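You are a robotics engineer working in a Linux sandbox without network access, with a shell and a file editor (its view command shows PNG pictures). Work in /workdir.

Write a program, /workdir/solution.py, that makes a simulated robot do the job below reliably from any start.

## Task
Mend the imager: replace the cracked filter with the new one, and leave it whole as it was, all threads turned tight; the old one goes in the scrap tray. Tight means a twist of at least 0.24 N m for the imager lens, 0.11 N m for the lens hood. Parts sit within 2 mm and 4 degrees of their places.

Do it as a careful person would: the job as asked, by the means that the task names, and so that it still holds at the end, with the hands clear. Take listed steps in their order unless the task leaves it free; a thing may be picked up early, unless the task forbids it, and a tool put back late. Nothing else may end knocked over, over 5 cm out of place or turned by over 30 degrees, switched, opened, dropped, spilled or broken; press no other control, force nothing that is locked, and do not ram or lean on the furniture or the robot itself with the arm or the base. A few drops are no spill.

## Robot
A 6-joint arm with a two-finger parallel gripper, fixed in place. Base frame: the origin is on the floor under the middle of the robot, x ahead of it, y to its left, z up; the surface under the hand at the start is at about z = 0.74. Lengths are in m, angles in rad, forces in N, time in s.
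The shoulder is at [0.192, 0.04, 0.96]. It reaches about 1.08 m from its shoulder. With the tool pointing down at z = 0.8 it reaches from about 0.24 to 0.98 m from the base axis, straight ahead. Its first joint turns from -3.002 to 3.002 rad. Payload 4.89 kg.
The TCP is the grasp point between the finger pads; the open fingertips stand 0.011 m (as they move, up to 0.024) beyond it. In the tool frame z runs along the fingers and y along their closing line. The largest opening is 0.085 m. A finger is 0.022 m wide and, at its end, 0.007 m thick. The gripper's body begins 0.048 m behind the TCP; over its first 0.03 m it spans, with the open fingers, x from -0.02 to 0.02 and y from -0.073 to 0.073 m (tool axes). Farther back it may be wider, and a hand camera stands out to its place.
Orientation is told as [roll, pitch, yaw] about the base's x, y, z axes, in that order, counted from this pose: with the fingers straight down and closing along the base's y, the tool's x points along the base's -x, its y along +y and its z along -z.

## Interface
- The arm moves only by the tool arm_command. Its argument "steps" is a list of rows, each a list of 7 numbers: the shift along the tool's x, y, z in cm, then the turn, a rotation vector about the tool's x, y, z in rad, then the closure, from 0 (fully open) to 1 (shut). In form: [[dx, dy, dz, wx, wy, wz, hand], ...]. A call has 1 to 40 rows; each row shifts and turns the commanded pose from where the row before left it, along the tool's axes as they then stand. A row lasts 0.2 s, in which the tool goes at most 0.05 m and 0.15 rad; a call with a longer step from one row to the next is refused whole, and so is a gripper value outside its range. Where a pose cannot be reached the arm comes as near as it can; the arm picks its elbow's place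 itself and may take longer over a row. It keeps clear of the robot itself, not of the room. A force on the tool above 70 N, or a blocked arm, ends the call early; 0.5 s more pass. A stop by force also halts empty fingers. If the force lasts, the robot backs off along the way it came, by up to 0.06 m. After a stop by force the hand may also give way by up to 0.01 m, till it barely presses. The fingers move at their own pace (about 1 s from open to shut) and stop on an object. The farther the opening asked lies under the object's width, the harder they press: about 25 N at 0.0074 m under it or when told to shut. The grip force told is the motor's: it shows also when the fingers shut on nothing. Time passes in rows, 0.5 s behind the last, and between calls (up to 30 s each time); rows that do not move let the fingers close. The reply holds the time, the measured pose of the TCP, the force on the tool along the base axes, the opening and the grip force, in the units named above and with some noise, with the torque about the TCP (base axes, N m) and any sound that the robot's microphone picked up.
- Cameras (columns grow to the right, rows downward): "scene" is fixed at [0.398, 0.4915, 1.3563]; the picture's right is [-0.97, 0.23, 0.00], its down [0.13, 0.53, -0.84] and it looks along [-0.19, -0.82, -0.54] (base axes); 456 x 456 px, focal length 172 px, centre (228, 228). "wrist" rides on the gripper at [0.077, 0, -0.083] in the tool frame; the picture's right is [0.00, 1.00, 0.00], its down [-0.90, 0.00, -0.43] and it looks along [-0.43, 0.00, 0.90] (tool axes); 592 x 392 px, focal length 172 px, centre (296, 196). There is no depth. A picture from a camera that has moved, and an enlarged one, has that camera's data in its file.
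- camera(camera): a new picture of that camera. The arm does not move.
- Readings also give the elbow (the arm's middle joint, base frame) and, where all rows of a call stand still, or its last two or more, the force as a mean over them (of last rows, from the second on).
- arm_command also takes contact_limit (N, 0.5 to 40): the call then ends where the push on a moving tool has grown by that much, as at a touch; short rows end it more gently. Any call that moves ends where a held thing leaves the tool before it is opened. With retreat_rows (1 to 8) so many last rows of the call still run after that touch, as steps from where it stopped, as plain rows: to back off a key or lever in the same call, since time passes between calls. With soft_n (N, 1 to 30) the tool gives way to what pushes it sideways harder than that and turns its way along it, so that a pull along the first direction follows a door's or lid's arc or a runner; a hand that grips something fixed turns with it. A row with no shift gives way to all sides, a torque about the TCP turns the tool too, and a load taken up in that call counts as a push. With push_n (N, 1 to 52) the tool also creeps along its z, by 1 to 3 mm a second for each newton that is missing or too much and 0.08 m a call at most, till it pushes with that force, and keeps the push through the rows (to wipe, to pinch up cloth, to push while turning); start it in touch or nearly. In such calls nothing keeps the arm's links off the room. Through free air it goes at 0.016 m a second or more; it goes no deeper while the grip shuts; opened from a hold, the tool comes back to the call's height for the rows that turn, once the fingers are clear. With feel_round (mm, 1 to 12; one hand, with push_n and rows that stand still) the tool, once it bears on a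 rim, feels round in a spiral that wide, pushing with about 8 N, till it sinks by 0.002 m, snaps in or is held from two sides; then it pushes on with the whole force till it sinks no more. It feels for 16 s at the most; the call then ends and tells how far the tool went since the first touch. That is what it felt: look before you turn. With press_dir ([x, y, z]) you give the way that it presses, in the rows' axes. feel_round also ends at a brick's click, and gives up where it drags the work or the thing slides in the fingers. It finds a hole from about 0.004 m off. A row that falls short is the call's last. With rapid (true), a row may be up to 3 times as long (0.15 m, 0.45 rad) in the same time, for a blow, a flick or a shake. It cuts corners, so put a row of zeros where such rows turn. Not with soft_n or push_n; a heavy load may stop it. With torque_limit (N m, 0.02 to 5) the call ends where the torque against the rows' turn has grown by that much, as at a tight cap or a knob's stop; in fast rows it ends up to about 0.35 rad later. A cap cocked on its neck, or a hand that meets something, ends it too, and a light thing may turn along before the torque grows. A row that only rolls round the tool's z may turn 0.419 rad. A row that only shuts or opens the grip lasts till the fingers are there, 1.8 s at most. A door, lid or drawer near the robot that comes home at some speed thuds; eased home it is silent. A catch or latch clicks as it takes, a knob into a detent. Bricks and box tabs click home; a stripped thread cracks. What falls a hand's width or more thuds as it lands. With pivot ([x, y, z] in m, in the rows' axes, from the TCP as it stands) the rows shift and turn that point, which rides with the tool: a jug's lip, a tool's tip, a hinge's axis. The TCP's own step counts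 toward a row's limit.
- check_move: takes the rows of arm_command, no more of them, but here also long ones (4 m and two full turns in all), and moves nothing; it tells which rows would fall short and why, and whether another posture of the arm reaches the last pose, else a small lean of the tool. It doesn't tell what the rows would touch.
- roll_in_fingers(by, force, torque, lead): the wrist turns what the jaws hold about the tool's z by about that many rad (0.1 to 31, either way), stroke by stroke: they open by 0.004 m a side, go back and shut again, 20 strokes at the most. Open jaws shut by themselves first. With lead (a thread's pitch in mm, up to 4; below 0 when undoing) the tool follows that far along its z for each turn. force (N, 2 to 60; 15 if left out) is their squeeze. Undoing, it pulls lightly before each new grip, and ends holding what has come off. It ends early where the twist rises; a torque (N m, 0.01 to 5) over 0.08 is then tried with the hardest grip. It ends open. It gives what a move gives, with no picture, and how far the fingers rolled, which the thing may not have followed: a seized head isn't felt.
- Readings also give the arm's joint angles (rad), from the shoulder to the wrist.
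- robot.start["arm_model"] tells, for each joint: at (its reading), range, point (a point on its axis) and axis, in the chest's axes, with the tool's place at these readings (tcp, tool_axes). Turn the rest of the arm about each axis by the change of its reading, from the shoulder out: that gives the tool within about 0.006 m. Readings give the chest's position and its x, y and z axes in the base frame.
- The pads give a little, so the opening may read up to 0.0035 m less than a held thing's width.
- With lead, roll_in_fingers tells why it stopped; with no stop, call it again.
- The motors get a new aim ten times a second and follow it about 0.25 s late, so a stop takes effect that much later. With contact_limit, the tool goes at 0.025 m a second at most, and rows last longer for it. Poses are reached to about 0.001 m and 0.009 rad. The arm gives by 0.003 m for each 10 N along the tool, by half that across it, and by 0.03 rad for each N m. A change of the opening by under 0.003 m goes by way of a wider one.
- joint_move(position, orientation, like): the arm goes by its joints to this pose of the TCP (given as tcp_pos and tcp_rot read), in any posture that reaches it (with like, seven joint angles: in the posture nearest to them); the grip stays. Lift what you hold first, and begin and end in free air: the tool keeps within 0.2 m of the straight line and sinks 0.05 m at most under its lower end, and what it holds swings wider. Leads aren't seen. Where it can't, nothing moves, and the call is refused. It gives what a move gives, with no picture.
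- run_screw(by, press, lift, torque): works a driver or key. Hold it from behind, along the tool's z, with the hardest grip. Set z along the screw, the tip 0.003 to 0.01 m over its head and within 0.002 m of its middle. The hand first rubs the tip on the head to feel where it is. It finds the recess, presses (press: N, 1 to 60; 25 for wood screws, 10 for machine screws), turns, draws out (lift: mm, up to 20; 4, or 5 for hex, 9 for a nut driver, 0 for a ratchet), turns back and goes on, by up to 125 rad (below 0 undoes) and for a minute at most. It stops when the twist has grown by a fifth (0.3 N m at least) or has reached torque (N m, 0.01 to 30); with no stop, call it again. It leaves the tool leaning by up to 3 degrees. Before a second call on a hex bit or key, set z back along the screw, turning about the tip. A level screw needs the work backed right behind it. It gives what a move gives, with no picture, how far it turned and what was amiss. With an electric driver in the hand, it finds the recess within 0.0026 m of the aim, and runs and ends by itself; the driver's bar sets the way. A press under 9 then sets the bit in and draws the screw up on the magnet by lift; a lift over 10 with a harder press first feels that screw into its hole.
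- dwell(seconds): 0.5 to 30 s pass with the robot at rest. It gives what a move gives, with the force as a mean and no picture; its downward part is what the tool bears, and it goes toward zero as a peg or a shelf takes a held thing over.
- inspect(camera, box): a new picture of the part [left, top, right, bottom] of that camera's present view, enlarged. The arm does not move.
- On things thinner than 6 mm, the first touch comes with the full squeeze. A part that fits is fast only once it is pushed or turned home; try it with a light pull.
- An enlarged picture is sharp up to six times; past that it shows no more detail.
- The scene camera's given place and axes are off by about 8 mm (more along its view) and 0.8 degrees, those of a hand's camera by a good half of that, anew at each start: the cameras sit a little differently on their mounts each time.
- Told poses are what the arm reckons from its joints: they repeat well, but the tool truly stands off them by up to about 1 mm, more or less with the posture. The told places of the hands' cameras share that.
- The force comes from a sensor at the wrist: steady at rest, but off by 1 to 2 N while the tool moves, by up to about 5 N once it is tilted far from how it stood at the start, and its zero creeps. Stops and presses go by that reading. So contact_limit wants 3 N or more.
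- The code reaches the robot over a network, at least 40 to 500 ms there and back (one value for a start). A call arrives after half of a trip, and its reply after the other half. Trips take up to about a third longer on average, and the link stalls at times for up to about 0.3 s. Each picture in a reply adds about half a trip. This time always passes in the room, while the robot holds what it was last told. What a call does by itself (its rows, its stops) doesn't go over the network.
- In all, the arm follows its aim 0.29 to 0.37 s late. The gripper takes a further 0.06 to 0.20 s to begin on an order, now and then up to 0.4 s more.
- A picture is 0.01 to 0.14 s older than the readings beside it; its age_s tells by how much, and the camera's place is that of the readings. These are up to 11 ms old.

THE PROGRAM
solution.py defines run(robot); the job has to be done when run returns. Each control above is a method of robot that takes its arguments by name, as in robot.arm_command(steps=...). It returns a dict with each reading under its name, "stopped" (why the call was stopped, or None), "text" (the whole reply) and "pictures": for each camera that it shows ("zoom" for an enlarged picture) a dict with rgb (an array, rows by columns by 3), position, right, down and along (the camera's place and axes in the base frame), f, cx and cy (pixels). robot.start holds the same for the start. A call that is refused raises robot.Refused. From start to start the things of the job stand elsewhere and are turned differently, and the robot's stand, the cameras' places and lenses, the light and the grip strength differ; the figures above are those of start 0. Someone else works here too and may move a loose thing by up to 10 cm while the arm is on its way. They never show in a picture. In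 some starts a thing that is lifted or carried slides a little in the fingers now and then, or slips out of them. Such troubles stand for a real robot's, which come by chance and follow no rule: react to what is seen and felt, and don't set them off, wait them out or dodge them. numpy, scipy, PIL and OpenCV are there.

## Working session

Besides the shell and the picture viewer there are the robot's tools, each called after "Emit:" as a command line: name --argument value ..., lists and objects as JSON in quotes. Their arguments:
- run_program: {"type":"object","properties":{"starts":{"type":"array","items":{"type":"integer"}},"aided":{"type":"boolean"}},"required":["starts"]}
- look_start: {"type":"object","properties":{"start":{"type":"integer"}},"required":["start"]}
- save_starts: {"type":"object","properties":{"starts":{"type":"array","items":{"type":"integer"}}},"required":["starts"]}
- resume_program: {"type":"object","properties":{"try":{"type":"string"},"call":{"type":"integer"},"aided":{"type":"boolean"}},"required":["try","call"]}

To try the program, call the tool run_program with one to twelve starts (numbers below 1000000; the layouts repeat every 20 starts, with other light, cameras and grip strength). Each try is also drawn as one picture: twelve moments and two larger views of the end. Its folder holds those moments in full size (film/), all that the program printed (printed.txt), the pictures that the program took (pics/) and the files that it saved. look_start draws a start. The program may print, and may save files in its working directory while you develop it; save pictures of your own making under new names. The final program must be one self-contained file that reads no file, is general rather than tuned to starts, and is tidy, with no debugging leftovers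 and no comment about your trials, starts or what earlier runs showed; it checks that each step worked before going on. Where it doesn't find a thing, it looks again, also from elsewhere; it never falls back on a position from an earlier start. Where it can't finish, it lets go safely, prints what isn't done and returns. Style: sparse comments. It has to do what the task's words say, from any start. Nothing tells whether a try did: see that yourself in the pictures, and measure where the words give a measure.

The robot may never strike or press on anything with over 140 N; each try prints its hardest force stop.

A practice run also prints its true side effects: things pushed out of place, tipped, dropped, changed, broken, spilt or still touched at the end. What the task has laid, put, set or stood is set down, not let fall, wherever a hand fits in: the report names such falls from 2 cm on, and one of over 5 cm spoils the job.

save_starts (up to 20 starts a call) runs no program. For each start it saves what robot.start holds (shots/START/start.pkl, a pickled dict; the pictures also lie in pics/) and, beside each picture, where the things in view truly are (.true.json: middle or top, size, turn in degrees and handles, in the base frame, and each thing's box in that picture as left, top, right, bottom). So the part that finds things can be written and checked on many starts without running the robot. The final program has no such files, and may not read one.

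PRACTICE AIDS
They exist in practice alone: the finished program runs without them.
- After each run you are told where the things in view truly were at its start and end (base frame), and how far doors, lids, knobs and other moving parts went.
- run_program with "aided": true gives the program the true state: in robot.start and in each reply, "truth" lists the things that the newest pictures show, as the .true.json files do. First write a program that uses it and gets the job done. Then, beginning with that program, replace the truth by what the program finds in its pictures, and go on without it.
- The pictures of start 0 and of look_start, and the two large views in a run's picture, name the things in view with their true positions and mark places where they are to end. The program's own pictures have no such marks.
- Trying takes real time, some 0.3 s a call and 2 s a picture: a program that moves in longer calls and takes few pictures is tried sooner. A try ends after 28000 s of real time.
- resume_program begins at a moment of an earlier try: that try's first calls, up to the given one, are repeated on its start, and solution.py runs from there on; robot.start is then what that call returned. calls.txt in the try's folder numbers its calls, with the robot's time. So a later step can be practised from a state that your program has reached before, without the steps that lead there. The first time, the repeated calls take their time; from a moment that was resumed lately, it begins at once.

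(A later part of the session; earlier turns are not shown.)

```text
truly, at the start (base frame, m): new filter middle [0.49, 0.501, 0.747], turned -60.0 degrees; lamp ring middle [0.394, 0.635, 0.803], turned -90.0 degrees; imager lens middle [0.394, 0.635, 0.832], turned -90.0 degrees; lens hood middle [0.394, 0.635, 0.864], turned -90.0 degrees; cracked filter middle [0.394, 0.635, 0.861], turned -90.0 degrees; scrap tray inside top [0.384, 0.81, 0.744], turned 90.0 degrees; brown mailer left inner wall middle [0.338, 0.243, 0.741], turned to 0.0 degrees (shut 90.0, open 0.0); brown mailer left wall top middle [0.338, 0.215, 0.741], turned to -0.0 degrees (shut 90.0, open 0.0); loan battery middle [0.464, 0.333, 0.753], turned -2.0 degrees; brown mailer left outer wall middle [0.338, 0.187, 0.741], turned to -0.0 degrees (shut 90.0, open 0.0); brown mailer left front ear middle [0.263, 0.18, 0.741], turned to -0.0 degrees (shut 90.0, open 0.0); brown mailer left back ear middle [0.413, 0.18, 0.741], turned to 0.0 degrees (shut 90.0, open 0.0); brown mailer left lid wing middle [0.492, 0.172, 0.741], turned to 0.0 degrees (shut 90.0, open 0.0); brown mailer middle [0.338, 0.065, 0.741], turned -90.0 degrees; brown mailer front wall middle [0.261, 0.065, 0.741], turned to 0.0 degrees (shut 90.0, open 0.0); brown mailer back wall middle [0.415, 0.065, 0.741], turned to -0.0 degrees (shut 90.0, open 0.0)
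truly, at the end (base frame, m): new filter middle [0.394, 0.635, 0.861], turned -76.0 degrees; lamp ring middle [0.394, 0.635, 0.803], turned -90.0 degrees; imager lens middle [0.394, 0.635, 0.832], turned -90.0 degrees; lens hood middle [0.394, 0.635, 0.864], turned -98.0 degrees; cracked filter middle [0.384, 0.81, 0.751], turned -114.0 degrees; scrap tray inside top [0.384, 0.81, 0.744], turned 90.0 degrees; scrap tray middle [0.384, 0.81, 0.753], turned -90.0 degrees; leaflet middle [0.677, 0.645, 0.873], turned -89.0 degrees
truly, parts that move: brown mailer left inner wall turns from 90 (shut) to 0 (open) degrees: 0 at the start, 0 to 0 on the way, 0 at the end; brown mailer left wall top turns from 90 (shut) to 0 (open) degrees: -0 at the start, -0 to -0 on the way, -0 at the end; brown mailer left outer wall turns from 90 (shut) to 0 (open) degrees: -0 at the start, -0 to -0 on the way, -0 at the end; brown mailer left front ear turns from 90 (shut) to 0 (open) degrees: -0 at the start, -0 to -0 on the way, -0 at the end; brown mailer left back ear turns from 90 (shut) to 0 (open) degrees: 0 at the start, 0 to 0 on the way, 0 at the end; brown mailer left lid wing turns from 90 (shut) to 0 (open) degrees: 0 at the start, 0 to 0 on the way, 0 at the end; brown mailer front wall turns from 90 (shut) to 0 (open) degrees: 0 at the start, 0 to 0 on the way, 0 at the end; brown mailer back wall turns from 90 (shut) to 0 (open) degrees: -0 at the start, -0 to -0 on the way, -0 at the end
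e hood [0.3629 0.471  0.7755] Pose(top=array([0.3625, 0.4707, 0.7758]), axis=array([0., 0., 1.]), share=np.float64(0.9419642857142857))
  [129] zoom t=250.5 lens hood [0.363, 0.471, 0.758] tilt 0;
load lens hood Pose(top=array([ 0.0003, -0.0002, -0.0023]), axis=array([ 0.0042, -0.    , -1.    ]), share=np.float64(0.9419642857142857)) 0.0496
  [133] zoom t=256.2 lens hood [0.394, 0.636, 0.919] tilt 0;
load lens hood Pose(top=array([ 0.0006,  0.    , -0.0084]), axis=array([ 0.0103, -0.    , -0.9999]), share=np.float64(0.8738738738738738)) 0.0496
  [135] zoom t=258.6 lens hood [0.394, 0.635, 0.896] tilt 0;
load lens hood Pose(top=array([ 0.0002, -0.0002, -0.0082]), axis=array([ 0.0095,  0.    , -1.    ]), share=np.float64(0.9369369369369369)) 0.0496
  [137] t=263.5 arm_command stopped: stopped in row 14: the force on the tool changed by as much as was asked; the commanded pose now lies on the row's line, as far along as the tool got F=[0.3, 1.0, 0.6] p=[0.3941, 0.6349, 0.8756] w=0.0496
  [138] zoom t=263.5 lens hood [0.394, 0.635, 0.866] tilt 0;
load lens hood Pose(top=array([ 0.0004,  0.0002, -0.0083]), axis=array([ 0.0143,  0.    , -0.9999]), share=np.float64(0.8423423423423423)) 0.0496
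lower [-0.0001 -0.0002 -0.    ] [0.3, 1.0, 0.6] stopped in row 14: the force on the tool changed by as much as was asked; the commanded pose now lies on the row's line, as far along as the tool got
  [142] t=345.9 roll_in_fingers stopped: the twist at the wrist rose to the torque asked for F=[0.6, 0.1, 0.2] p=[0.394, 0.635, 0.8787] w=0.074
roll t: 345.9
tcp_pos: [0.394, 0.635, 0.8787]
tcp_rot: [0.002, -0.005, 0.157]
contact_force: [0.6, 0.1, 0.2]
mean force: [0.63, -0.05, -0.06]
wrist_torque: [-0.04, 0.06, 0.0]
gripper_width: 0.074
grasp_force: 0.0
joint angles: [0.899, 0.644, 0.0, 1.401, 2.051, 1.573, 0.742]
elbow: [0.213, 0.204, 1.3001]
chest position: [-0.0, 0.0001, 0.9599]
chest axes: [[1.0, 0.0, 0.0], [0.0, 1.0, 0.0], [0.0, 0.0, 1.0]]
fingers rolled: 18.361
strokes: 8
stopped: the twist at the wrist rose to the torque asked for
twist 1.878 0.18
twist 1.852 -0.01
twist 1.822 0.0
twist 1.796 -0.01
twist 1.773 0.01
twist 1.749 0.0
twist 1.724 0.01
twist 1.7 0.0
twist 1.674 -0.02
twist 1.658 0.26
twist 1.639 0.5
  [160] t=371.4 arm_command stopped: stopped in row 5: the force on the tool changed by as much as was asked; the commanded pose now lies on the row's line, as far along as the tool got F=[0.6, 0.0, 0.5] p=[0.394, 0.6347, 0.9042] w=0.0405
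over 9.999999999998899e-05

start 3: the program ran to its end; ended at 221 s after 99 calls; force stops 0; side effects: ir cracked is still touched; picture: runs/016_start3/film.png
truly, at the start (base frame, m): new filter middle [0.413, 0.515, 0.747], turned -130.0 degrees; lamp ring middle [0.444, 0.685, 0.803], turned -90.0 degrees; imager lens middle [0.444, 0.685, 0.832], turned -90.0 degrees; lens hood middle [0.444, 0.685, 0.864], turned -90.0 degrees; cracked filter middle [0.444, 0.685, 0.861], turned -90.0 degrees; scrap tray inside top [0.434, 0.86, 0.744], turned 90.0 degrees; brown mailer left lid wing middle [0.542, 0.222, 0.741], turned to 0.0 degrees (shut 90.0, open 0.0); brown mailer left back ear middle [0.463, 0.23, 0.741], turned to 0.0 degrees (shut 90.0, open 0.0); loan battery middle [0.514, 0.383, 0.753], turned -2.0 degrees; brown mailer lid middle [0.541, 0.115, 0.741], turned to -0.0 degrees (shut 90.0, open 0.0); brown mailer left wall top middle [0.388, 0.265, 0.741], turned to -0.0 degrees (shut 90.0, open 0.0); brown mailer left outer wall middle [0.388, 0.237, 0.741], turned to -0.0 degrees (shut 90.0, open 0.0); brown mailer tuck flap middle [0.614, 0.115, 0.741], turned to -0.0 degrees (shut 90.0, open 0.0); brown mailer back wall middle [0.465, 0.115, 0.741], turned to -0.0 degrees (shut 90.0, open 0.0); brown mailer left inner wall middle [0.388, 0.293, 0.741], turned to 0.0 degrees (shut 90.0, open 0.0); leaflet middle [0.803, 0.115, 0.873], turned -90.0 degrees
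truly, at the end (base frame, m): lamp ring middle [0.444, 0.685, 0.803], turned -90.0 degrees; imager lens middle [0.444, 0.685, 0.832], turned -90.0 degrees; cracked filter middle [0.403, 0.829, 0.945], turned -92.0 degrees; scrap tray inside top [0.434, 0.86, 0.744], turned 90.0 degrees; scrap tray middle [0.434, 0.86, 0.753], turned -90.0 degrees; leaflet middle [0.766, 0.721, 0.873], turned -81.0 degrees
truly, parts that move: brown mailer left lid wing turns from 90 (shut) to 0 (open) degrees: 0 at the start, 0 to 0 on the way, 0 at the end; brown mailer left back ear turns from 90 (shut) to 0 (open) degrees: 0 at the start, 0 to 0 on the way, 0 at the end; brown mailer lid turns from 90 (shut) to 0 (open) degrees: -0 at the start, -0 to -0 on the way, -0 at the end; brown mailer left wall top turns from 90 (shut) to 0 (open) degrees: -0 at the start, -0 to -0 on the way, -0 at the end; brown mailer left outer wall turns from 90 (shut) to 0 (open) degrees: -0 at the start, -0 to -0 on the way, -0 at the end; brown mailer tuck flap turns from 90 (shut) to 0 (open) degrees: -0 at the start, -0 to -0 on the way, -0 at the end; brown mailer back wall turns from 90 (shut) to 0 (open) degrees: -0 at the start, -0 to -0 on the way, -0 at the end; brown mailer left inner wall turns from 90 (shut) to 0 (open) degrees: 0 at the start, 0 to 0 on the way, 0 at the end
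d F=[0.3, -0.2, -0.6] p=[0.4444, 0.6846, 0.8881] w=0.0496
roll t: 176.6
tcp_pos: [0.4444, 0.6846, 0.8881]
tcp_rot: [-0.005, 0.007, -2.711]
contact_force: [0.3, -0.2, -0.6]
wrist_torque: [0.04, 0.06, -0.03]
gripper_width: 0.0496
grasp_force: 33.2
joint angles: [0.887, 0.791, 0.0, 1.119, 1.916, 1.569, -2.686]
elbow: [0.2449, 0.238, 1.259]
chest position: [-0.0001, 0.0001, 0.9601]
chest axes: [[1.0, 0.0, 0.0], [0.0, 1.0, 0.0], [0.0, 0.0, 1.0]]
fingers rolled: -3.142
strokes: 2
stopped: it has come off its thread and is still held
  [66] zoom t=177.5 lens hood [0.444, 0.685, 0.871] tilt 1;
load lens hood Pose(top=array([-0.0048,  0.0002,  0.0002]), axis=array([-0.0981, -0.    , -0.9952]), share=np.float64(0.6592920353982301)) 0.0496
free [array([0.5802, 0.6407, 0.7401])] 0.10400000000000001
  [70] wrist t=184.7 lens hood [0.537, 0.72, 0.914] tilt 0;
free [array([0.5842, 0.6327, 0.7401])] 0.08099382692526635
  [73] zoom t=187.9 lens hood [0.586, 0.63, 0.787] tilt 6;
load lens hood Pose(top=array([-0.0001,  0.0003, -0.0011]), axis=array([ 0.0049,  0.    , -1.    ]), share=np.float64(0.963963963963964)) 0.0496
  [75] zoom t=189.9 lens hood [0.584, 0.633, 0.77] tilt 1;
load lens hood Pose(top=array([-0.0001,  0.    , -0.0014]), axis=array([ 0.0017, -0.    , -1.    ]), share=np.float64(0.9279279279279279)) 0.0496
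  [77] t=193.4 arm_command stopped: stopped in row 7: the force on the tool changed by as much as was asked; the commanded pose now lies on the row's line, as far along as the tool got F=[0.3, -0.2, 0.1] p=[0.5842, 0.6323, 0.7748] w=0.0496
  [78] zoom t=193.4 lens hood [0.584, 0.633, 0.758] tilt 0;
load lens hood Pose(top=array([-0.0002, -0.0001, -0.0013]), axis=array([ 0.0051, -0.    , -1.    ]), share=np.float64(0.9594594594594594)) 0.0496
lower [ 0.     -0.0001  0.    ] [0.3, -0.2, 0.1] stopped in row 7: the force on the tool changed by as much as was asked; the commanded pose now lies on the row's line, as far along as the tool got
  [84] zoom t=200.9
examine old filter [0.4442 0.6847 0.8681] Pose(top=array([0.4442, 0.6845, 0.8684]), axis=array([0., 0., 1.]), share=np.float64(0.9956896551724138))
  [87] zoom t=205.4
load filter Pose(top=array([0.0003, 0.0004, 0.011 ]), axis=array([ 0.0035,  0.    , -1.    ]), share=np.float64(0.9612068965517241)) 0.0397
scrap_old_filter: the arm fell short of its aim
scrap_old_filter: the arm fell short of its aim
scrap_old_filter: the arm fell short of its aim
Not done: scrap_old_filter: the arm fell short of its aim

start 5: the program ran to its end; ended at 403 s after 152 calls; force stops 0; side effects: none; picture: runs/016_start5/film.png
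truly, at the start (base frame, m): new filter middle [0.343, 0.37, 0.747], turned -79.0 degrees; lamp ring middle [0.494, 0.585, 0.803], turned -90.0 degrees; imager lens middle [0.494, 0.585, 0.832], turned -90.0 degrees; lens hood middle [0.494, 0.585, 0.864], turned -90.0 degrees; cracked filter middle [0.494, 0.585, 0.861], turned -90.0 degrees; scrap tray inside top [0.484, 0.76, 0.744], turned 90.0 degrees
truly, at the end (base frame, m): new filter middle [0.494, 0.585, 0.861], turned -70.0 degrees; lamp ring middle [0.494, 0.585, 0.803], turned -90.0 degrees; imager lens middle [0.494, 0.585, 0.832], turned -90.0 degrees; lens hood middle [0.494, 0.585, 0.864], turned -2.0 degrees; cracked filter middle [0.484, 0.761, 0.751], turned -96.0 degrees; scrap tray inside top [0.484, 0.76, 0.744], turned 90.0 degrees; leaflet middle [0.719, 0.564, 0.873], turned -76.0 degrees; scrap tray middle [0.484, 0.76, 0.753], turned -90.0 degrees
truly, parts that move: brown mailer left inner wall turns from 90 (shut) to 0 (open) degrees: 0 at the start, 0 to 0 on the way, 0 at the end; brown mailer left wall top turns from 90 (shut) to 0 (open) degrees: -0 at the start, -0 to -0 on the way, -0 at the end; brown mailer left outer wall turns from 90 (shut) to 0 (open) degrees: -0 at the start, -0 to -0 on the way, -0 at the end; brown mailer left front ear turns from 90 (shut) to 0 (open) degrees: -0 at the start, -0 to -0 on the way, -0 at the end; brown mailer left back ear turns from 90 (shut) to 0 (open) degrees: 0 at the start, 0 to 0 on the way, 0 at the end; brown mailer left lid wing turns from 90 (shut) to 0 (open) degrees: 0 at the start, 0 to 0 on the way, 0 at the end; brown mailer back wall turns from 90 (shut) to 0 (open) degrees: -0 at the start, -0 to -0 on the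 way, -0 at the end; brown mailer front wall turns from 90 (shut) to 0 (open) degrees: 0 at the start, 0 to 0 on the way, 0 at the end
ine, as far along as the tool got F=[-0.2, -0.1, 0.6] p=[0.4947, 0.5853, 0.8797] w=0.0496
  [134] zoom t=294.4 lens hood [0.494, 0.585, 0.866] tilt 0;
load lens hood Pose(top=array([ 0.0032, -0.0001, -0.0065]), axis=array([ 0.0217, -0.    , -0.9998]), share=np.float64(0.6486486486486487)) 0.0496
lower [0.0036 0.0004 0.0021] [-0.2, -0.1, 0.6] stopped in row 14: the force on the tool changed by as much as was asked; the commanded pose now lies on the row's line, as far along as the tool got
  [135] t=300.1 arm_command stopped: stopped in row 3: it sank and bears again, or is held from two sides; the commanded pose is now the measured one F=[0.3, 0.2, 0.6] p=[0.4946, 0.5852, 0.8798] w=0.0496
  [136] zoom t=300.1
load lens hood Pose(top=array([ 0.0029, -0.0003, -0.006 ]), axis=array([ 0.0302,  0.    , -0.9995]), share=np.float64(0.6621621621621622)) 0.0496
felt 0.001743937831618636 t: 300.1
tcp_pos: [0.4946, 0.5852, 0.8798]
tcp_rot: [0.0, 0.005, -3.014]
contact_force: [0.3, 0.2, 0.6]
mean force: [-0.88, -1.56, 8.1]
wrist_torque: [0.08, 0.02, 0.01]
gripper_width: 0.0496
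grasp_force: 34.0
joint angles: [0.749, 0.668, 0.0, 1.358, 2.03, 1.574, -2.522]
elbow: [0.2481, 0.1838, 1.2941]
joints allow a turn about the tool's z of: [5.585, -0.524]
the tool went since the first touch: [-0.0001, -0.0001, 0.0001]
chest position: [0.0003, -0.0, 0.96]
chest axes: [[1.0, 0.0, 0.0], [0.0, 1.0, 0.0], [0.0, 0.0, 1.0]]
stopped in row 3: it sank and bears again, or is held from two sides; the commanded pose is now the measured one
  [140] t=384.3 roll_in_fingers stopped: the twist at the wrist rose to the torque asked for F=[-0.2, -0.2, 0.1] p=[0.4939, 0.5852, 0.88] w=0.0739
roll t: 384.3
tcp_pos: [0.4939, 0.5852, 0.88]
tcp_rot: [-0.007, -0.016, 0.818]
contact_force: [-0.2, -0.2, 0.1]
mean force: [-0.26, -0.29, 0.25]
wrist_torque: [0.04, -0.02, 0.01]
gripper_width: 0.0739
grasp_force: 0.1
joint angles: [0.75, 0.663, 0.0, 1.368, 2.047, 1.576, -0.068]
elbow: [0.247, 0.183, 1.2951]
chest position: [0.0003, -0.0, 0.96]
chest axes: [[1.0, 0.0, 0.0], [0.0, 1.0, 0.0], [0.0, 0.0, 1.0]]
fingers rolled: 18.884
strokes: 8
stopped: the twist at the wrist rose to the torque asked for
twist 1.728 -0.010000000000000002
twist 1.705 0.0
twist 1.698 0.61
  [150] t=400.0 arm_command stopped: stopped in row 5: the force on the tool changed by as much as was asked; the commanded pose now lies on the row's line, as far along as the tool got F=[0.1, 0.0, 0.9] p=[0.4945, 0.5851, 0.9043] w=0.0403
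over 0.0

start 6: the program ran to its end; ended at 383 s after 156 calls; force stops 0; side effects: none; picture: runs/016_start6/film.png
truly, at the start (base frame, m): new filter middle [0.289, 0.654, 0.747], turned -85.0 degrees; lamp ring middle [0.394, 0.585, 0.803], turned -90.0 degrees; imager lens middle [0.394, 0.585, 0.832], turned -90.0 degrees; lens hood middle [0.394, 0.585, 0.864], turned -90.0 degrees; cracked filter middle [0.394, 0.585, 0.861], turned -90.0 degrees; scrap tray inside top [0.384, 0.76, 0.744], turned 90.0 degrees
truly, at the end (base frame, m): new filter middle [0.394, 0.585, 0.861], turned -87.0 degrees; lamp ring middle [0.394, 0.585, 0.803], turned -90.0 degrees; imager lens middle [0.394, 0.585, 0.832], turned -90.0 degrees; lens hood middle [0.394, 0.585, 0.864], turned -170.0 degrees; cracked filter middle [0.384, 0.76, 0.751], turned -30.0 degrees; scrap tray inside top [0.384, 0.76, 0.744], turned 90.0 degrees; scrap tray middle [0.384, 0.76, 0.753], turned -90.0 degrees; leaflet middle [0.698, 0.695, 0.873], turned -77.0 degrees
truly, parts that move: brown mailer left inner wall turns from 90 (shut) to 0 (open) degrees: 0 at the start, 0 to 0 on the way, 0 at the end; brown mailer left lid wing turns from 90 (shut) to 0 (open) degrees: 0 at the start, 0 to 0 on the way, 0 at the end; brown mailer left back ear turns from 90 (shut) to 0 (open) degrees: 0 at the start, 0 to 0 on the way, 0 at the end
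4] p=[0.3938, 0.5845, 0.8825] w=0.0497
  [138] zoom t=275.0 lens hood [0.394, 0.585, 0.869] tilt 0;
load lens hood Pose(top=array([ 0.0017,  0.0004, -0.0043]), axis=array([ 0.0528, -0.    , -0.9986]), share=np.float64(0.6785714285714286)) 0.0497
lower [ 0.0014 -0.0007  0.0025] [-0.4, -0.5, 0.4] stopped in row 14: the force on the tool changed by as much as was asked; the commanded pose now lies on the row's line, as far along as the tool got
  [139] t=280.8 arm_command stopped: stopped in row 3: it sank and bears again, or is held from two sides; the commanded pose is now the measured one F=[-0.2, -1.6, 1.6] p=[0.3939, 0.5854, 0.881] w=0.0497
  [140] zoom t=280.8 lens hood [0.394, 0.585, 0.866] tilt 0;
load lens hood Pose(top=array([ 0.0017,  0.0003, -0.0038]), axis=array([ 0.0523, -0.    , -0.9986]), share=np.float64(0.6891891891891891)) 0.0497
felt 0.00047426437960473855 t: 280.8
tcp_pos: [0.3939, 0.5854, 0.881]
tcp_rot: [0.005, -0.005, 2.965]
contact_force: [-0.2, -1.6, 1.6]
mean force: [-0.64, 0.67, 8.2]
wrist_torque: [0.02, 0.05, 0.01]
gripper_width: 0.0497
grasp_force: 42.8
joint angles: [0.852, 0.555, 0.0, 1.545, 2.091, 1.569, -2.114]
elbow: [0.202, 0.1728, 1.321]
joints allow a turn about the tool's z of: [5.061, -0.873]
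the tool went since the first touch: [0.0004, 0.0009, 0.0001]
chest position: [0.0001, -0.0001, 0.96]
chest axes: [[1.0, 0.0, 0.0], [0.0, 1.0, 0.0], [0.0, 0.0, 1.0]]
stopped in row 3: it sank and bears again, or is held from two sides; the commanded pose is now the measured one
  [144] t=364.0 roll_in_fingers stopped: the twist at the wrist rose to the torque asked for F=[-0.4, 0.1, 0.6] p=[0.3937, 0.5849, 0.8803] w=0.0729
roll t: 364.0
tcp_pos: [0.3937, 0.5849, 0.8803]
tcp_rot: [0.002, -0.012, 0.267]
contact_force: [-0.4, 0.1, 0.6]
mean force: [-0.1, 0.25, 0.47]
wrist_torque: [-0.03, -0.05, 0.0]
gripper_width: 0.0729
grasp_force: 0.0
joint angles: [0.853, 0.548, 0.0, 1.562, 2.121, 1.576, 0.586]
elbow: [0.2001, 0.1722, 1.3232]
chest position: [0.0001, -0.0001, 0.96]
chest axes: [[1.0, 0.0, 0.0], [0.0, 1.0, 0.0], [0.0, 0.0, 1.0]]
fingers rolled: 19.251
strokes: 8
stopped: the twist at the wrist rose to the torque asked for
twist 1.836 0.03
twist 1.816 0.2
twist 1.808 0.83
  [154] t=380.2 arm_command stopped: stopped in row 5: the force on the tool changed by as much as was asked; the commanded pose now lies on the row's line, as far along as the tool got F=[0.0, 0.9, 0.9] p=[0.3944, 0.5842, 0.9046] w=0.04
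over 9.999999999998899e-05

start 7: the program ran to its end; ended at 509 s after 228 calls; force stops 0; side effects: none; picture: runs/016_start7/film.png
truly, at the start (base frame, m): new filter middle [0.468, 0.471, 0.747], turned -17.0 degrees; lamp ring middle [0.394, 0.635, 0.803], turned -90.0 degrees; imager lens middle [0.394, 0.635, 0.832], turned -90.0 degrees; lens hood middle [0.394, 0.635, 0.864], turned -90.0 degrees; cracked filter middle [0.394, 0.635, 0.861], turned -90.0 degrees; scrap tray inside top [0.384, 0.81, 0.744], turned 90.0 degrees
truly, at the end (base frame, m): new filter middle [0.394, 0.635, 0.861], turned -25.0 degrees; lamp ring middle [0.394, 0.635, 0.803], turned -90.0 degrees; imager lens middle [0.394, 0.635, 0.832], turned -90.0 degrees; lens hood middle [0.394, 0.635, 0.864], turned 3.0 degrees; cracked filter middle [0.383, 0.811, 0.751], turned -113.0 degrees; scrap tray inside top [0.384, 0.81, 0.744], turned 90.0 degrees; scrap tray middle [0.384, 0.81, 0.753], turned -90.0 degrees; leaflet middle [0.706, 0.701, 0.873], turned -90.0 degrees
truly, parts that move: brown mailer left inner wall turns from 90 (shut) to 0 (open) degrees: 0 at the start, 0 to 0 on the way, 0 at the end; brown mailer left wall top turns from 90 (shut) to 0 (open) degrees: -0 at the start, -0 to -0 on the way, -0 at the end; brown mailer left front ear turns from 90 (shut) to 0 (open) degrees: -0 at the start, -0 to -0 on the way, -0 at the end; brown mailer left outer wall turns from 90 (shut) to 0 (open) degrees: -0 at the start, -0 to -0 on the way, -0 at the end; brown mailer left back ear turns from 90 (shut) to 0 (open) degrees: 0 at the start, 0 to 0 on the way, 0 at the end; brown mailer left lid wing turns from 90 (shut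) to 0 (open) degrees: 0 at the start, 0 to 0 on the way, 0 at the end; brown mailer front wall turns from 90 (shut) to 0 (open) degrees: 0 at the start, 0 to 0 on the way, 0 at the end; brown mailer lid turns from 90 (shut) to 0 (open) degrees: -0 at the start, -0 to -0 on the way, -0 at the end
02
twist 1.51 0.02
twist 1.485 0.009999999999999998
twist 1.459 0.009999999999999998
twist 1.431 0.009999999999999998
twist 1.407 0.009999999999999998
twist 1.382 0.009999999999999998
twist 1.362 0.0
twist 1.335 0.0
twist 1.307 0.009999999999999998
twist 1.283 0.02
twist 1.262 0.02
twist 1.236 0.02
twist 1.211 0.009999999999999998
twist 1.185 0.009999999999999998
twist 1.159 0.009999999999999998
twist 1.134 0.009999999999999998
twist 1.107 0.009999999999999998
twist 1.082 0.0
twist 1.058 0.02
twist 1.033 0.030000000000000002
twist 1.007 0.02
twist 0.983 0.009999999999999998
twist 0.963 0.009999999999999998
twist 0.935 0.02
twist 0.91 0.02
twist 0.883 0.02
twist 0.864 0.009999999999999998
twist 0.836 0.009999999999999998
twist 0.81 0.02
twist 0.784 0.02
twist 0.759 0.02
twist 0.733 0.009999999999999998
twist 0.709 0.02
twist 0.681 0.009999999999999998
twist 0.665 0.009999999999999998
twist 0.639 0.009999999999999998
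twist 0.613 0.009999999999999998
twist 0.586 0.009999999999999998
twist 0.559 0.02
twist 0.534 0.02
twist 0.508 0.009999999999999998
twist 0.483 0.009999999999999998
twist 0.459 0.009999999999999998
twist 0.433 0.009999999999999998
twist 0.41 0.02
  [207] t=463.7 arm_command stopped: stopped in row 5: the force on the tool changed by as much as was asked; the commanded pose now lies on the row's line, as far along as the tool got F=[0.3, 0.4, 0.4] p=[0.3942, 0.6355, 0.905] w=0.04
over 0.00040000000000006697
tighten_hood: the hood is not tight
  [214] t=487.8 roll_in_fingers stopped: the twist at the wrist rose to the torque asked for F=[0.6, 0.2, -0.1] p=[0.3938, 0.6351, 0.8809] w=0.0736
roll t: 487.8
tcp_pos: [0.3938, 0.6351, 0.8809]
tcp_rot: [-0.002, 0.002, 0.403]
contact_force: [0.6, 0.2, -0.1]
mean force: [0.54, -0.04, 0.02]
wrist_torque: [-0.02, 0.08, 0.01]
gripper_width: 0.0736
grasp_force: 0.1
joint angles: [0.899, 0.644, 0.0, 1.393, 2.035, 1.573, 0.496]
elbow: [0.2132, 0.2042, 1.2999]
chest position: [0.0001, -0.0001, 0.9603]
chest axes: [[1.0, 0.0, 0.0], [0.0, 1.0, 0.0], [0.0, 0.0, 1.0]]
fingers rolled: 0.663
strokes: 2
stopped: the twist at the wrist rose to the torque asked for
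twist 1.88 0.19
twist 1.861 0.19
twist 1.829 0.18000000000000002
twist 1.808 0.19
twist 1.798 0.6
  [226] t=506.2 arm_command stopped: stopped in row 6: the force on the tool changed by as much as was asked; the commanded pose now lies on the row's line, as far along as the tool got F=[0.5, 0.4, 0.7] p=[0.3945, 0.636, 0.9048] w=0.0403
over 0.000200000000000089

start 8: the program ran to its end; ended at 232 s after 92 calls; force stops 0; side effects: ir cracked is still touched; picture: runs/016_start8/film.png
truly, at the start (base frame, m): new filter middle [0.338, 0.392, 0.747], turned -92.0 degrees; lamp ring middle [0.444, 0.585, 0.803], turned -90.0 degrees; imager lens middle [0.444, 0.585, 0.832], turned -90.0 degrees; lens hood middle [0.444, 0.585, 0.864], turned -90.0 degrees; cracked filter middle [0.444, 0.585, 0.861], turned -90.0 degrees; scrap tray inside top [0.434, 0.76, 0.744], turned 90.0 degrees; loan battery middle [0.514, 0.283, 0.753], turned -2.0 degrees; brown mailer left inner wall middle [0.388, 0.193, 0.741], turned to 0.0 degrees (shut 90.0, open 0.0)
truly, at the end (base frame, m): new filter middle [0.338, 0.392, 0.747], turned -92.0 degrees; lamp ring middle [0.444, 0.585, 0.803], turned -90.0 degrees; imager lens middle [0.444, 0.585, 0.832], turned -90.0 degrees; lens hood middle [0.581, 0.529, 0.758], turned -59.0 degrees; cracked filter middle [0.425, 0.82, 0.945], turned -91.0 degrees; scrap tray inside top [0.434, 0.76, 0.744], turned 90.0 degrees; scrap tray middle [0.434, 0.76, 0.753], turned -90.0 degrees; leaflet middle [0.76, 0.632, 0.873], turned -79.0 degrees
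truly, parts that move: brown mailer left inner wall turns from 90 (shut) to 0 (open) degrees: 0 at the start, 0 to 0 on the way, 0 at the end; brown mailer left wall top turns from 90 (shut) to 0 (open) degrees: -0 at the start, -0 to -0 on the way, -0 at the end; brown mailer left lid wing turns from 90 (shut) to 0 (open) degrees: 0 at the start, 0 to 0 on the way, 0 at the end; brown mailer left back ear turns from 90 (shut) to 0 (open) degrees: 0 at the start, 0 to 0 on the way, 0 at the end; brown mailer left outer wall turns from 90 (shut) to 0 (open) degrees: -0 at the start, -0 to -0 on the way, -0 at the end
rs stopped: it has come off its thread and is still held F=[-0.2, -0.2, -0.4] p=[0.4437, 0.5846, 0.8875] w=0.05
roll t: 183.1
tcp_pos: [0.4437, 0.5846, 0.8875]
tcp_rot: [0.002, -0.002, -2.775]
contact_force: [-0.2, -0.2, -0.4]
wrist_torque: [0.01, 0.0, 0.0]
gripper_width: 0.05
grasp_force: 40.6
joint angles: [0.798, 0.599, 0.0, 1.452, 2.049, 1.571, -2.71]
elbow: [0.2221, 0.1762, 1.3112]
chest position: [0.0001, 0.0, 0.96]
chest axes: [[1.0, 0.0, 0.0], [0.0, 1.0, 0.0], [0.0, 0.0, 1.0]]
fingers rolled: -6.283
strokes: 3
stopped: it has come off its thread and is still held
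  [59] zoom t=184.2 lens hood [0.444, 0.585, 0.871] tilt 1;
load lens hood Pose(top=array([-0.0041, -0.0004,  0.0002]), axis=array([-0.0812, -0.    , -0.9967]), share=np.float64(0.6359649122807017)) 0.05
free [array([0.5803, 0.5291, 0.74  ])] 0.1049952379872535
  [63] wrist t=191.5 lens hood [0.534, 0.606, 0.913] tilt 1;
free [array([0.5803, 0.5291, 0.74  ])] 0.084
  [66] zoom t=195.0 lens hood [0.582, 0.526, 0.787] tilt 5;
load lens hood Pose(top=array([ 0.    , -0.0005, -0.0017]), axis=array([ 0.01,  0.  , -1.  ]), share=np.float64(0.9419642857142857)) 0.05
  [68] zoom t=197.3 lens hood [0.579, 0.528, 0.77] tilt 1;
load lens hood Pose(top=array([ 0.0001, -0.0001, -0.0016]), axis=array([ 0.0069,  0.    , -1.    ]), share=np.float64(0.9107142857142857)) 0.05
  [70] t=201.1 arm_command stopped: stopped in row 7: the force on the tool changed by as much as was asked; the commanded pose now lies on the row's line, as far along as the tool got F=[0.1, 0.6, 0.8] p=[0.5808, 0.5289, 0.7742] w=0.05
  [71] zoom t=201.1 lens hood [0.581, 0.529, 0.758] tilt 0;
load lens hood Pose(top=array([-0.0001, -0.0001, -0.0015]), axis=array([ 0.0072, -0.    , -1.    ]), share=np.float64(0.9508928571428571)) 0.05
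lower [ 0.0005  0.     -0.0003] [0.1, 0.6, 0.8] stopped in row 7: the force on the tool changed by as much as was asked; the commanded pose now lies on the row's line, as far along as the tool got
  [77] zoom t=209.5
examine old filter [0.4443 0.5851 0.868 ] Pose(top=array([0.4442, 0.5852, 0.8677]), axis=array([0., 0., 1.]), share=np.float64(1.0))
  [80] zoom t=214.5
load filter Pose(top=array([-0.0006, -0.0003,  0.012 ]), axis=array([ 0.008,  0.   , -1.   ]), share=np.float64(0.9698275862068966)) 0.0395
scrap_old_filter: the arm fell short of its aim
scrap_old_filter: the arm fell short of its aim
scrap_old_filter: the arm fell short of its aim
Not done: scrap_old_filter: the arm fell short of its aim

start 9: the program ran to its end; ended at 223 s after 100 calls; force stops 0; side effects: ir cracked is still touched; picture: runs/016_start9/film.png
truly, at the start (base frame, m): new filter middle [0.39, 0.747, 0.747], turned 91.0 degrees; lamp ring middle [0.494, 0.685, 0.803], turned -90.0 degrees; imager lens middle [0.494, 0.685, 0.832], turned -90.0 degrees; lens hood middle [0.494, 0.685, 0.864], turned -90.0 degrees; cracked filter middle [0.494, 0.685, 0.861], turned -90.0 degrees; scrap tray inside top [0.484, 0.86, 0.744], turned 90.0 degrees; loan battery middle [0.564, 0.383, 0.753], turned -2.0 degrees; brown mailer left inner wall middle [0.438, 0.293, 0.741], turned to 0.0 degrees (shut 90.0, open 0.0); brown mailer left wall top middle [0.438, 0.265, 0.741], turned to -0.0 degrees (shut 90.0, open 0.0); brown mailer left outer wall middle [0.438, 0.237, 0.741], turned to -0.0 degrees (shut 90.0, open 0.0); brown mailer left front ear middle [0.363, 0.231, 0.741], turned to -0.0 degrees (shut 90.0, open 0.0); brown mailer left back ear middle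 [0.513, 0.231, 0.741], turned to 0.0 degrees (shut 90.0, open 0.0)
truly, at the end (base frame, m): new filter middle [0.39, 0.747, 0.747], turned 91.0 degrees; lamp ring middle [0.494, 0.685, 0.803], turned -90.0 degrees; imager lens middle [0.494, 0.685, 0.832], turned -90.0 degrees; lens hood middle [0.514, 0.521, 0.758], turned 8.0 degrees; cracked filter middle [0.408, 0.828, 0.927], turned -91.0 degrees; scrap tray inside top [0.484, 0.86, 0.744], turned 90.0 degrees; scrap tray middle [0.484, 0.86, 0.753], turned -90.0 degrees; leaflet middle [0.719, 0.811, 0.873], turned -77.0 degrees
truly, parts that move: brown mailer left inner wall turns from 90 (shut) to 0 (open) degrees: 0 at the start, 0 to 0 on the way, 0 at the end; brown mailer left wall top turns from 90 (shut) to 0 (open) degrees: -0 at the start, -0 to -0 on the way, -0 at the end; brown mailer left outer wall turns from 90 (shut) to 0 (open) degrees: -0 at the start, -0 to -0 on the way, -0 at the end; brown mailer left front ear turns from 90 (shut) to 0 (open) degrees: -0 at the start, -0 to -0 on the way, -0 at the end; brown mailer left back ear turns from 90 (shut) to 0 (open) degrees: 0 at the start, 0 to 0 on the way, 0 at the end; brown mailer left lid wing turns from 90 (shut) to 0 (open) degrees: 0 at the start, 0 to 0 on the way, 0 at the end; brown mailer back wall turns from 90 (shut) to 0 (open) degrees: -0 at the start, -0 to -0 on the way, -0 at the end
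, 0.2451, 1.2382]
chest position: [0.0, -0.0, 0.9601]
chest axes: [[1.0, 0.0, 0.0], [0.0, 1.0, 0.0], [0.0, 0.0, 1.0]]
fingers rolled: -6.283
strokes: 3
stopped: it has come off its thread and is still held
  [59] zoom t=176.4 lens hood [0.494, 0.685, 0.872] tilt 2;
load lens hood Pose(top=array([-0.0032,  0.0001, -0.0016]), axis=array([-0.1027,  0.    , -0.9947]), share=np.float64(0.6769911504424779)) 0.0499
free [array([0.523 , 0.5257, 0.7401])] 0.0878179936004006
  [63] wrist t=182.0 lens hood [0.435, 0.504, 0.915] tilt 2;
free [array([0.515 , 0.5217, 0.7401])] 0.0764198926981712
  [66] zoom t=185.1 lens hood [0.516, 0.522, 0.787] tilt 5;
load lens hood Pose(top=array([-0.0004,  0.    , -0.0029]), axis=array([-0.0272, -0.    , -0.9996]), share=np.float64(0.8928571428571429)) 0.0499
  [68] zoom t=187.2 lens hood [0.515, 0.522, 0.769] tilt 1;
load lens hood Pose(top=array([-0.0004, -0.0001, -0.0027]), axis=array([-0.028 , -0.    , -0.9996]), share=np.float64(0.8883928571428571)) 0.0499
  [70] t=190.6 arm_command stopped: stopped in row 6: the force on the tool changed by as much as was asked; the commanded pose now lies on the row's line, as far along as the tool got F=[-0.4, -0.1, 0.9] p=[0.5151, 0.5217, 0.7738] w=0.0499
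  [71] zoom t=190.6 lens hood [0.514, 0.522, 0.759] tilt 1;
load lens hood Pose(top=array([-0.0003,  0.0003, -0.0026]), axis=array([-0.0271,  0.    , -0.9996]), share=np.float64(0.8928571428571429)) 0.0499
lower [-0.     -0.0003  0.0003] [-0.4, -0.1, 0.9] stopped in row 6: the force on the tool changed by as much as was asked; the commanded pose now lies on the row's line, as far along as the tool got
  [77] zoom t=198.2 lens hood [0.514, 0.521, 0.758] tilt 0;
examine old filter [0.495  0.6857 0.8681] Pose(top=array([0.4951, 0.6857, 0.868 ]), axis=array([0., 0., 1.]), share=np.float64(0.9956896551724138))
  [80] zoom t=202.6
load filter Pose(top=array([-0.0003,  0.0001,  0.0113]), axis=array([-0.0007, -0.    , -1.    ]), share=np.float64(0.9525862068965517)) 0.0393
  [84] wrist t=207.5 cracked filter [0.399, 0.829, 0.913] tilt 0;
tray [0.485  0.8617 0.7441]
scrap_old_filter: the arm fell short of its aim
  [90] wrist t=213.2 cracked filter [0.4, 0.828, 0.912] tilt 0;
tray [0.485  0.8617 0.7441]
scrap_old_filter: the arm fell short of its aim
  [96] wrist t=218.8 cracked filter [0.399, 0.828, 0.911] tilt 0;
tray [0.485  0.8617 0.7441]
scrap_old_filter: the arm fell short of its aim
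Not done: scrap_old_filter: the arm fell short of its aim

start 10: the program ran to its end; ended at 420 s after 198 calls; force stops 0; side effects: none; picture: runs/016_start10/film.png
truly, at the start (base frame, m): new filter middle [0.405, -0.418, 0.747], turned 3.0 degrees; lamp ring middle [0.535, -0.494, 0.803], turned 180.0 degrees; imager lens middle [0.535, -0.494, 0.832], turned 180.0 degrees; lens hood middle [0.535, -0.494, 0.864], turned 180.0 degrees; cracked filter middle [0.535, -0.494, 0.861], turned 180.0 degrees; scrap tray inside top [0.71, -0.484, 0.744], turned 0.0 degrees; loan battery middle [0.233, -0.564, 0.753], turned -92.0 degrees; brown mailer left inner wall middle [0.143, -0.438, 0.741], turned to 0.0 degrees (shut 90.0, open 0.0); brown mailer left lid wing middle [0.072, -0.592, 0.741], turned to 0.0 degrees (shut 90.0, open 0.0); brown mailer left back ear middle [0.08, -0.513, 0.741], turned to 0.0 degrees (shut 90.0, open 0.0); brown mailer left wall top middle [0.115, -0.438, 0.741], turned to -0.0 degrees (shut 90.0, open 0.0); brown mailer left outer wall middle [0.087, -0.438, 0.741], turned to -0.0 degrees (shut 90.0, open 0.0)
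truly, at the end (base frame, m): new filter middle [0.535, -0.494, 0.861], turned -17.0 degrees; lamp ring middle [0.535, -0.494, 0.803], turned 180.0 degrees; imager lens middle [0.535, -0.494, 0.832], turned 180.0 degrees; lens hood middle [0.535, -0.494, 0.864], turned -159.0 degrees; cracked filter middle [0.712, -0.484, 0.751], turned -158.0 degrees; scrap tray inside top [0.71, -0.484, 0.744], turned 0.0 degrees; scrap tray middle [0.71, -0.484, 0.753], turned -180.0 degrees; leaflet middle [0.568, -0.791, 0.873], turned 172.0 degrees
truly, parts that move: brown mailer left inner wall turns from 90 (shut) to 0 (open) degrees: 0 at the start, 0 to 0 on the way, 0 at the end; brown mailer left lid wing turns from 90 (shut) to 0 (open) degrees: 0 at the start, 0 to 0 on the way, 0 at the end; brown mailer left back ear turns from 90 (shut) to 0 (open) degrees: 0 at the start, 0 to 0 on the way, 0 at the end; brown mailer left wall top turns from 90 (shut) to 0 (open) degrees: -0 at the start, -0 to -0 on the way, -0 at the end; brown mailer left outer wall turns from 90 (shut) to 0 (open) degrees: -0 at the start, -0 to -0 on the way, -0 at the end; brown mailer left front ear turns from 90 (shut) to 0 (open) degrees: -0 at the start, -0 to -0 on the way, -0 at the end; brown mailer back wall turns from 90 (shut) to 0 (open) degrees: -0 at the start, -0 to -0 on the way, -0 at the end; brown mailer front wall turns from 90 (shut) to 0 (open) degrees: 0 at the start, 0 to 0 on the way, 0 at the end
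d lens hood Pose(top=array([ 0.0001, -0.    , -0.004 ]), axis=array([ 0.0095, -0.    , -1.    ]), share=np.float64(0.8794642857142857)) 0.05
  [133] t=269.4 arm_command stopped: stopped in row 15: the force on the tool changed by as much as was asked; the commanded pose now lies on the row's line, as far along as the tool got F=[-0.3, 0.0, 1.1] p=[0.5348, -0.4932, 0.8796] w=0.05
  [134] zoom t=269.4 lens hood [0.535, -0.494, 0.866] tilt 0;
load lens hood Pose(top=array([ 0.0022, -0.0004, -0.0043]), axis=array([ 0.0558, -0.    , -0.9984]), share=np.float64(0.7090909090909091)) 0.05
lower [-0.0001 -0.002   0.0004] [-0.3, 0.0, 1.1] stopped in row 15: the force on the tool changed by as much as was asked; the commanded pose now lies on the row's line, as far along as the tool got
roll t: 333.8
tcp_pos: [0.5347, -0.4939, 0.8789]
tcp_rot: [-0.003, -0.005, 2.724]
contact_force: [-0.1, 0.3, -0.3]
mean force: [-0.06, 0.47, 0.13]
wrist_torque: [-0.05, 0.0, -0.01]
gripper_width: 0.074
grasp_force: 0.0
joint angles: [-1.002, 0.579, 0.0, 1.51, 2.084, 1.571, 2.557]
elbow: [0.1909, -0.1919, 1.3158]
chest position: [0.0001, 0.0, 0.9599]
chest axes: [[1.0, 0.0, 0.0], [0.0, 1.0, 0.0], [0.0, 0.0, 1.0]]
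fingers rolled: 17.628
strokes: 6
twist -0.026 -0.01
twist -0.054 -0.01
twist -0.075 -0.01
twist -0.101 -0.02
twist -0.129 -0.03
twist -0.152 -0.01
twist -0.173 -0.01
twist -0.199 -0.01
twist -0.227 -0.02
twist -0.248 -0.01
twist -0.274 -0.01
twist -0.302 -0.05
twist -0.319 -0.01
twist -0.346 -0.02
twist -0.373 -0.01
twist -0.4 0.0
twist -0.424 0.0
twist -0.45 0.0
twist -0.473 -0.01
twist -0.499 0.0
twist -0.524 0.0
twist -0.55 0.0
twist -0.578 0.01
twist -0.595 -0.01
twist -0.622 -0.01
twist -0.649 -0.01
twist -0.678 0.019999999999999997
twist -0.696 0.0
twist -0.724 0.01
twist -0.752 -0.01
twist -0.77 0.01
twist -0.794 0.019999999999999997
twist -0.822 0.019999999999999997
twist -0.847 0.04
twist -0.873 0.03
twist -0.897 0.060000000000000005
twist -0.923 0.07
twist -0.946 0.08
twist -0.97 0.11
twist -0.993 0.1
twist -1.021 0.11
twist -1.049 -0.01
twist -1.075 -0.01
twist -1.105 -0.04
twist -1.122 -0.03
twist -1.15 -0.05
twist -1.178 0.0
twist -1.196 -0.01
twist -1.222 -0.01
twist -1.243 0.16
twist -1.258 0.36
  [196] t=417.0 arm_command stopped: stopped in row 5: the force on the tool changed by as much as was asked; the commanded pose now lies on the row's line, as far along as the tool got F=[-0.5, -0.1, 1.1] p=[0.5351, -0.4936, 0.9037] w=0.04
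over -0.00010000000000010001

start 11: the program ran to its end; ended at 307 s after 244 calls; force stops 0; side effects: none; picture: runs/016_start11/film.png
truly, at the start (base frame, m): new filter middle [0.507, 0.564, 0.747], turned 108.0 degrees; lens hood middle [0.394, 0.735, 0.864], turned -90.0 degrees; scrap tray inside top [0.271, 0.614, 0.744], turned 39.0 degrees; leaflet middle [0.753, 0.165, 0.873], turned -90.0 degrees; brown mailer tuck flap middle [0.564, 0.165, 0.741], turned to -0.0 degrees (shut 90.0, open 0.0); brown mailer lid middle [0.491, 0.165, 0.741], turned to -0.0 degrees (shut 90.0, open 0.0); brown mailer right lid wing middle [0.492, 0.059, 0.741], turned to 0.0 degrees (shut 90.0, open 0.0); brown mailer left lid wing middle [0.492, 0.272, 0.741], turned to 0.0 degrees (shut 90.0, open 0.0); brown mailer back wall middle [0.415, 0.165, 0.741], turned to -0.0 degrees (shut 90.0, open 0.0); brown mailer right back ear middle [0.413, 0.05, 0.741], turned to 0.0 degrees (shut 90.0, open 0.0); brown mailer left back ear middle [0.413, 0.281, 0.741], turned to 0.0 degrees (shut 90.0, open 0.0); brown mailer middle [0.338, 0.165, 0.741], turned -90.0 degrees; brown mailer right outer wall middle [0.338, 0.043, 0.741], turned to -0.0 degrees (shut 90.0, open 0.0); brown mailer left outer wall middle [0.338, 0.287, 0.741], turned to -0.0 degrees (shut 90.0, open 0.0); brown mailer right wall top middle [0.338, 0.015, 0.741], turned to -0.0 degrees (shut 90.0, open 0.0); brown mailer left wall top middle [0.338, 0.315, 0.741], turned to -0.0 degrees (shut 90.0, open 0.0)
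truly, at the end (base frame, m): leaflet middle [0.693, -0.445, 0.873], turned -90.0 degrees; marker block middle [0.309, -0.545, 0.752], turned -6.0 degrees
truly, parts that move: brown mailer tuck flap turns from 90 (shut) to 0 (open) degrees: -0 at the start, -0 to -0 on the way, -0 at the end; brown mailer lid turns from 90 (shut) to 0 (open) degrees: -0 at the start, -0 to -0 on the way, -0 at the end; brown mailer right lid wing turns from 90 (shut) to 0 (open) degrees: 0 at the start, 0 to 0 on the way, 0 at the end; brown mailer left lid wing turns from 90 (shut) to 0 (open) degrees: 0 at the start, 0 to 0 on the way, 0 at the end; brown mailer back wall turns from 90 (shut) to 0 (open) degrees: -0 at the start, -0 to -0 on the way, -0 at the end; brown mailer right back ear turns from 90 (shut) to 0 (open) degrees: 0 at the start, 0 to 0 on the way, 0 at the end; brown mailer left back ear turns from 90 (shut) to 0 (open) degrees: 0 at the start, 0 to 0 on the way, 0 at the end; brown mailer right outer wall turns from 90 (shut) to 0 (open) degrees: -0 at the start, -0 to -0 on the way, -0 at the end
3187))
  [116] wrist t=143.9
  [118] wrist t=146.8
  [120] wrist t=149.7
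  [122] zoom t=151.2
imager [ 0.672 -0.664  0.74 ] Pose(top=array([ 0.6778, -0.6796,  0.9027]), axis=array([0., 0., 1.]), share=np.float64(0.1813186813186813))
  [124] wrist t=152.9
  [126] wrist t=155.9
  [128] wrist t=158.8
  [131] wrist t=161.9
  [133] wrist t=164.8
  [135] wrist t=167.7
  [138] wrist t=172.0
  [140] wrist t=175.0
  [142] wrist t=177.9
  [145] wrist t=182.2
  [147] wrist t=185.2
  [149] wrist t=188.1
  [152] wrist t=192.4
  [154] wrist t=195.3
  [156] wrist t=198.3
  [158] zoom t=200.7
imager [ 0.56  -0.464  0.74 ] Pose(top=array([ 0.5303, -0.4903,  0.8469]), axis=array([0., 0., 1.]), share=np.float64(0.34806629834254144))
map_bench: the imager is not to be seen
  [164] scene t=207.6
  [166] wrist t=209.4
  [168] wrist t=212.4
  [170] wrist t=215.3
  [172] zoom t=217.0
imager [ 0.56  -0.472  0.74 ] Pose(top=array([ 0.5836, -0.4888,  0.8651]), axis=array([0., 0., 1.]), share=np.float64(0.2857142857142857))
  [174] wrist t=218.6
  [176] wrist t=221.5
  [178] wrist t=224.4
  [181] wrist t=229.5
  [183] wrist t=232.6
  [185] wrist t=235.5
  [187] zoom t=237.0
imager [ 0.536 -0.784  0.74 ] Pose(top=array([ 0.5389, -0.7947,  0.8552]), axis=array([0., 0., 1.]), share=np.float64(0.3956043956043956))
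  [189] wrist t=238.7
  [191] wrist t=241.6
  [193] wrist t=244.5
  [195] zoom t=246.0
imager [ 0.648 -0.68   0.74 ] Pose(top=array([ 0.6539, -0.6623,  0.8617]), axis=array([0., 0., 1.]), share=np.float64(0.14285714285714285))
  [197] wrist t=247.6
  [199] wrist t=250.7
  [201] wrist t=253.6
  [203] zoom t=255.0
imager [ 0.624 -0.68   0.74 ] Pose(top=array([ 0.6183, -0.6826,  0.8636]), axis=array([0., 0., 1.]), share=np.float64(0.16574585635359115))
  [205] wrist t=256.6
  [207] wrist t=259.6
  [209] wrist t=262.5
  [211] zoom t=264.1
imager [ 0.672 -0.664  0.74 ] Pose(top=array([ 0.6665, -0.6648,  0.8404]), axis=array([0., 0., 1.]), share=np.float64(0.16111111111111112))
  [213] wrist t=265.7
  [215] wrist t=268.8
  [217] wrist t=271.7
  [220] wrist t=274.5
  [222] wrist t=277.4
  [224] wrist t=280.4
  [227] wrist t=284.4
  [229] wrist t=287.3
  [231] wrist t=290.2
  [233] zoom t=291.8
imager [ 0.56  -0.512  0.74 ] Pose(top=array([ 0.5886, -0.4931,  0.8455]), axis=array([0., 0., 1.]), share=np.float64(0.29347826086956524))
  [235] wrist t=293.5
  [237] wrist t=296.4
  [239] wrist t=299.3
map_bench: the imager is not to be seen
Not done: map_bench: the imager is not to be seen

start 12: the program ran to its end; ended at 416 s after 175 calls; force stops 0; side effects: none; picture: runs/016_start12/film.png
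truly, at the start (base frame, m): new filter middle [0.503, 0.517, 0.747], turned 150.0 degrees; lamp ring middle [0.494, 0.635, 0.803], turned -90.0 degrees; imager lens middle [0.494, 0.635, 0.832], turned -90.0 degrees; lens hood middle [0.494, 0.635, 0.864], turned -90.0 degrees; cracked filter middle [0.494, 0.635, 0.861], turned -90.0 degrees; scrap tray inside top [0.398, 0.621, 0.744], turned 94.0 degrees; scrap tray middle [0.398, 0.621, 0.753], turned -86.0 degrees; loan battery middle [0.564, 0.333, 0.753], turned -2.0 degrees; brown mailer left inner wall middle [0.438, 0.243, 0.741], turned to 0.0 degrees (shut 90.0, open 0.0)
truly, at the end (base frame, m): new filter middle [0.494, 0.635, 0.861], turned 147.0 degrees; lamp ring middle [0.494, 0.635, 0.803], turned -90.0 degrees; imager lens middle [0.494, 0.635, 0.832], turned -90.0 degrees; lens hood middle [0.494, 0.635, 0.864], turned -37.0 degrees; cracked filter middle [0.398, 0.622, 0.751], turned -137.0 degrees; scrap tray inside top [0.398, 0.621, 0.744], turned 94.0 degrees; scrap tray middle [0.398, 0.621, 0.753], turned -86.0 degrees; leaflet middle [0.712, 0.749, 0.873], turned -102.0 degrees
truly, parts that move: brown mailer left inner wall turns from 90 (shut) to 0 (open) degrees: 0 at the start, 0 to 0 on the way, 0 at the end; brown mailer left wall top turns from 90 (shut) to 0 (open) degrees: -0 at the start, -0 to -0 on the way, -0 at the end; brown mailer left outer wall turns from 90 (shut) to 0 (open) degrees: -0 at the start, -0 to -0 on the way, -0 at the end; brown mailer left front ear turns from 90 (shut) to 0 (open) degrees: -0 at the start, -0 to -0 on the way, -0 at the end; brown mailer left back ear turns from 90 (shut) to 0 (open) degrees: 0 at the start, 0 to 0 on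 the way, 0 at the end; brown mailer left lid wing turns from 90 (shut) to 0 (open) degrees: 0 at the start, 0 to 0 on the way, 0 at the end
 pose now lies on the row's line, as far along as the tool got
  [133] t=284.5 arm_command stopped: stopped in row 3: it sank and bears again, or is held from two sides; the commanded pose is now the measured one F=[0.7, 1.2, 0.5] p=[0.494, 0.6344, 0.8806] w=0.05
  [134] zoom t=284.5 lens hood [0.494, 0.635, 0.866] tilt 0;
load lens hood Pose(top=array([ 0.0034, -0.0004, -0.0052]), axis=array([ 0.0385, -0.    , -0.9993]), share=np.float64(0.6830357142857143)) 0.05
felt 0.001447362639273031 t: 284.5
tcp_pos: [0.494, 0.6344, 0.8806]
tcp_rot: [-0.003, 0.002, 1.567]
contact_force: [0.7, 1.2, 0.5]
mean force: [0.87, 0.53, 7.19]
wrist_torque: [0.01, -0.03, 0.01]
gripper_width: 0.05
grasp_force: 28.1
joint angles: [0.796, 0.759, 0.0, 1.19, 1.951, 1.574, -0.771]
elbow: [0.26, 0.214, 1.268]
joints allow a turn about the tool's z of: [3.84, -2.269]
the tool went since the first touch: [0.0001, -0.0005, 0.0001]
chest position: [-0.0001, 0.0, 0.96]
chest axes: [[1.0, 0.0, 0.0], [0.0, 1.0, 0.0], [0.0, 0.0, 1.0]]
stopped in row 3: it sank and bears again, or is held from two sides; the commanded pose is now the measured one
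roll t: 359.6
tcp_pos: [0.494, 0.6342, 0.8799]
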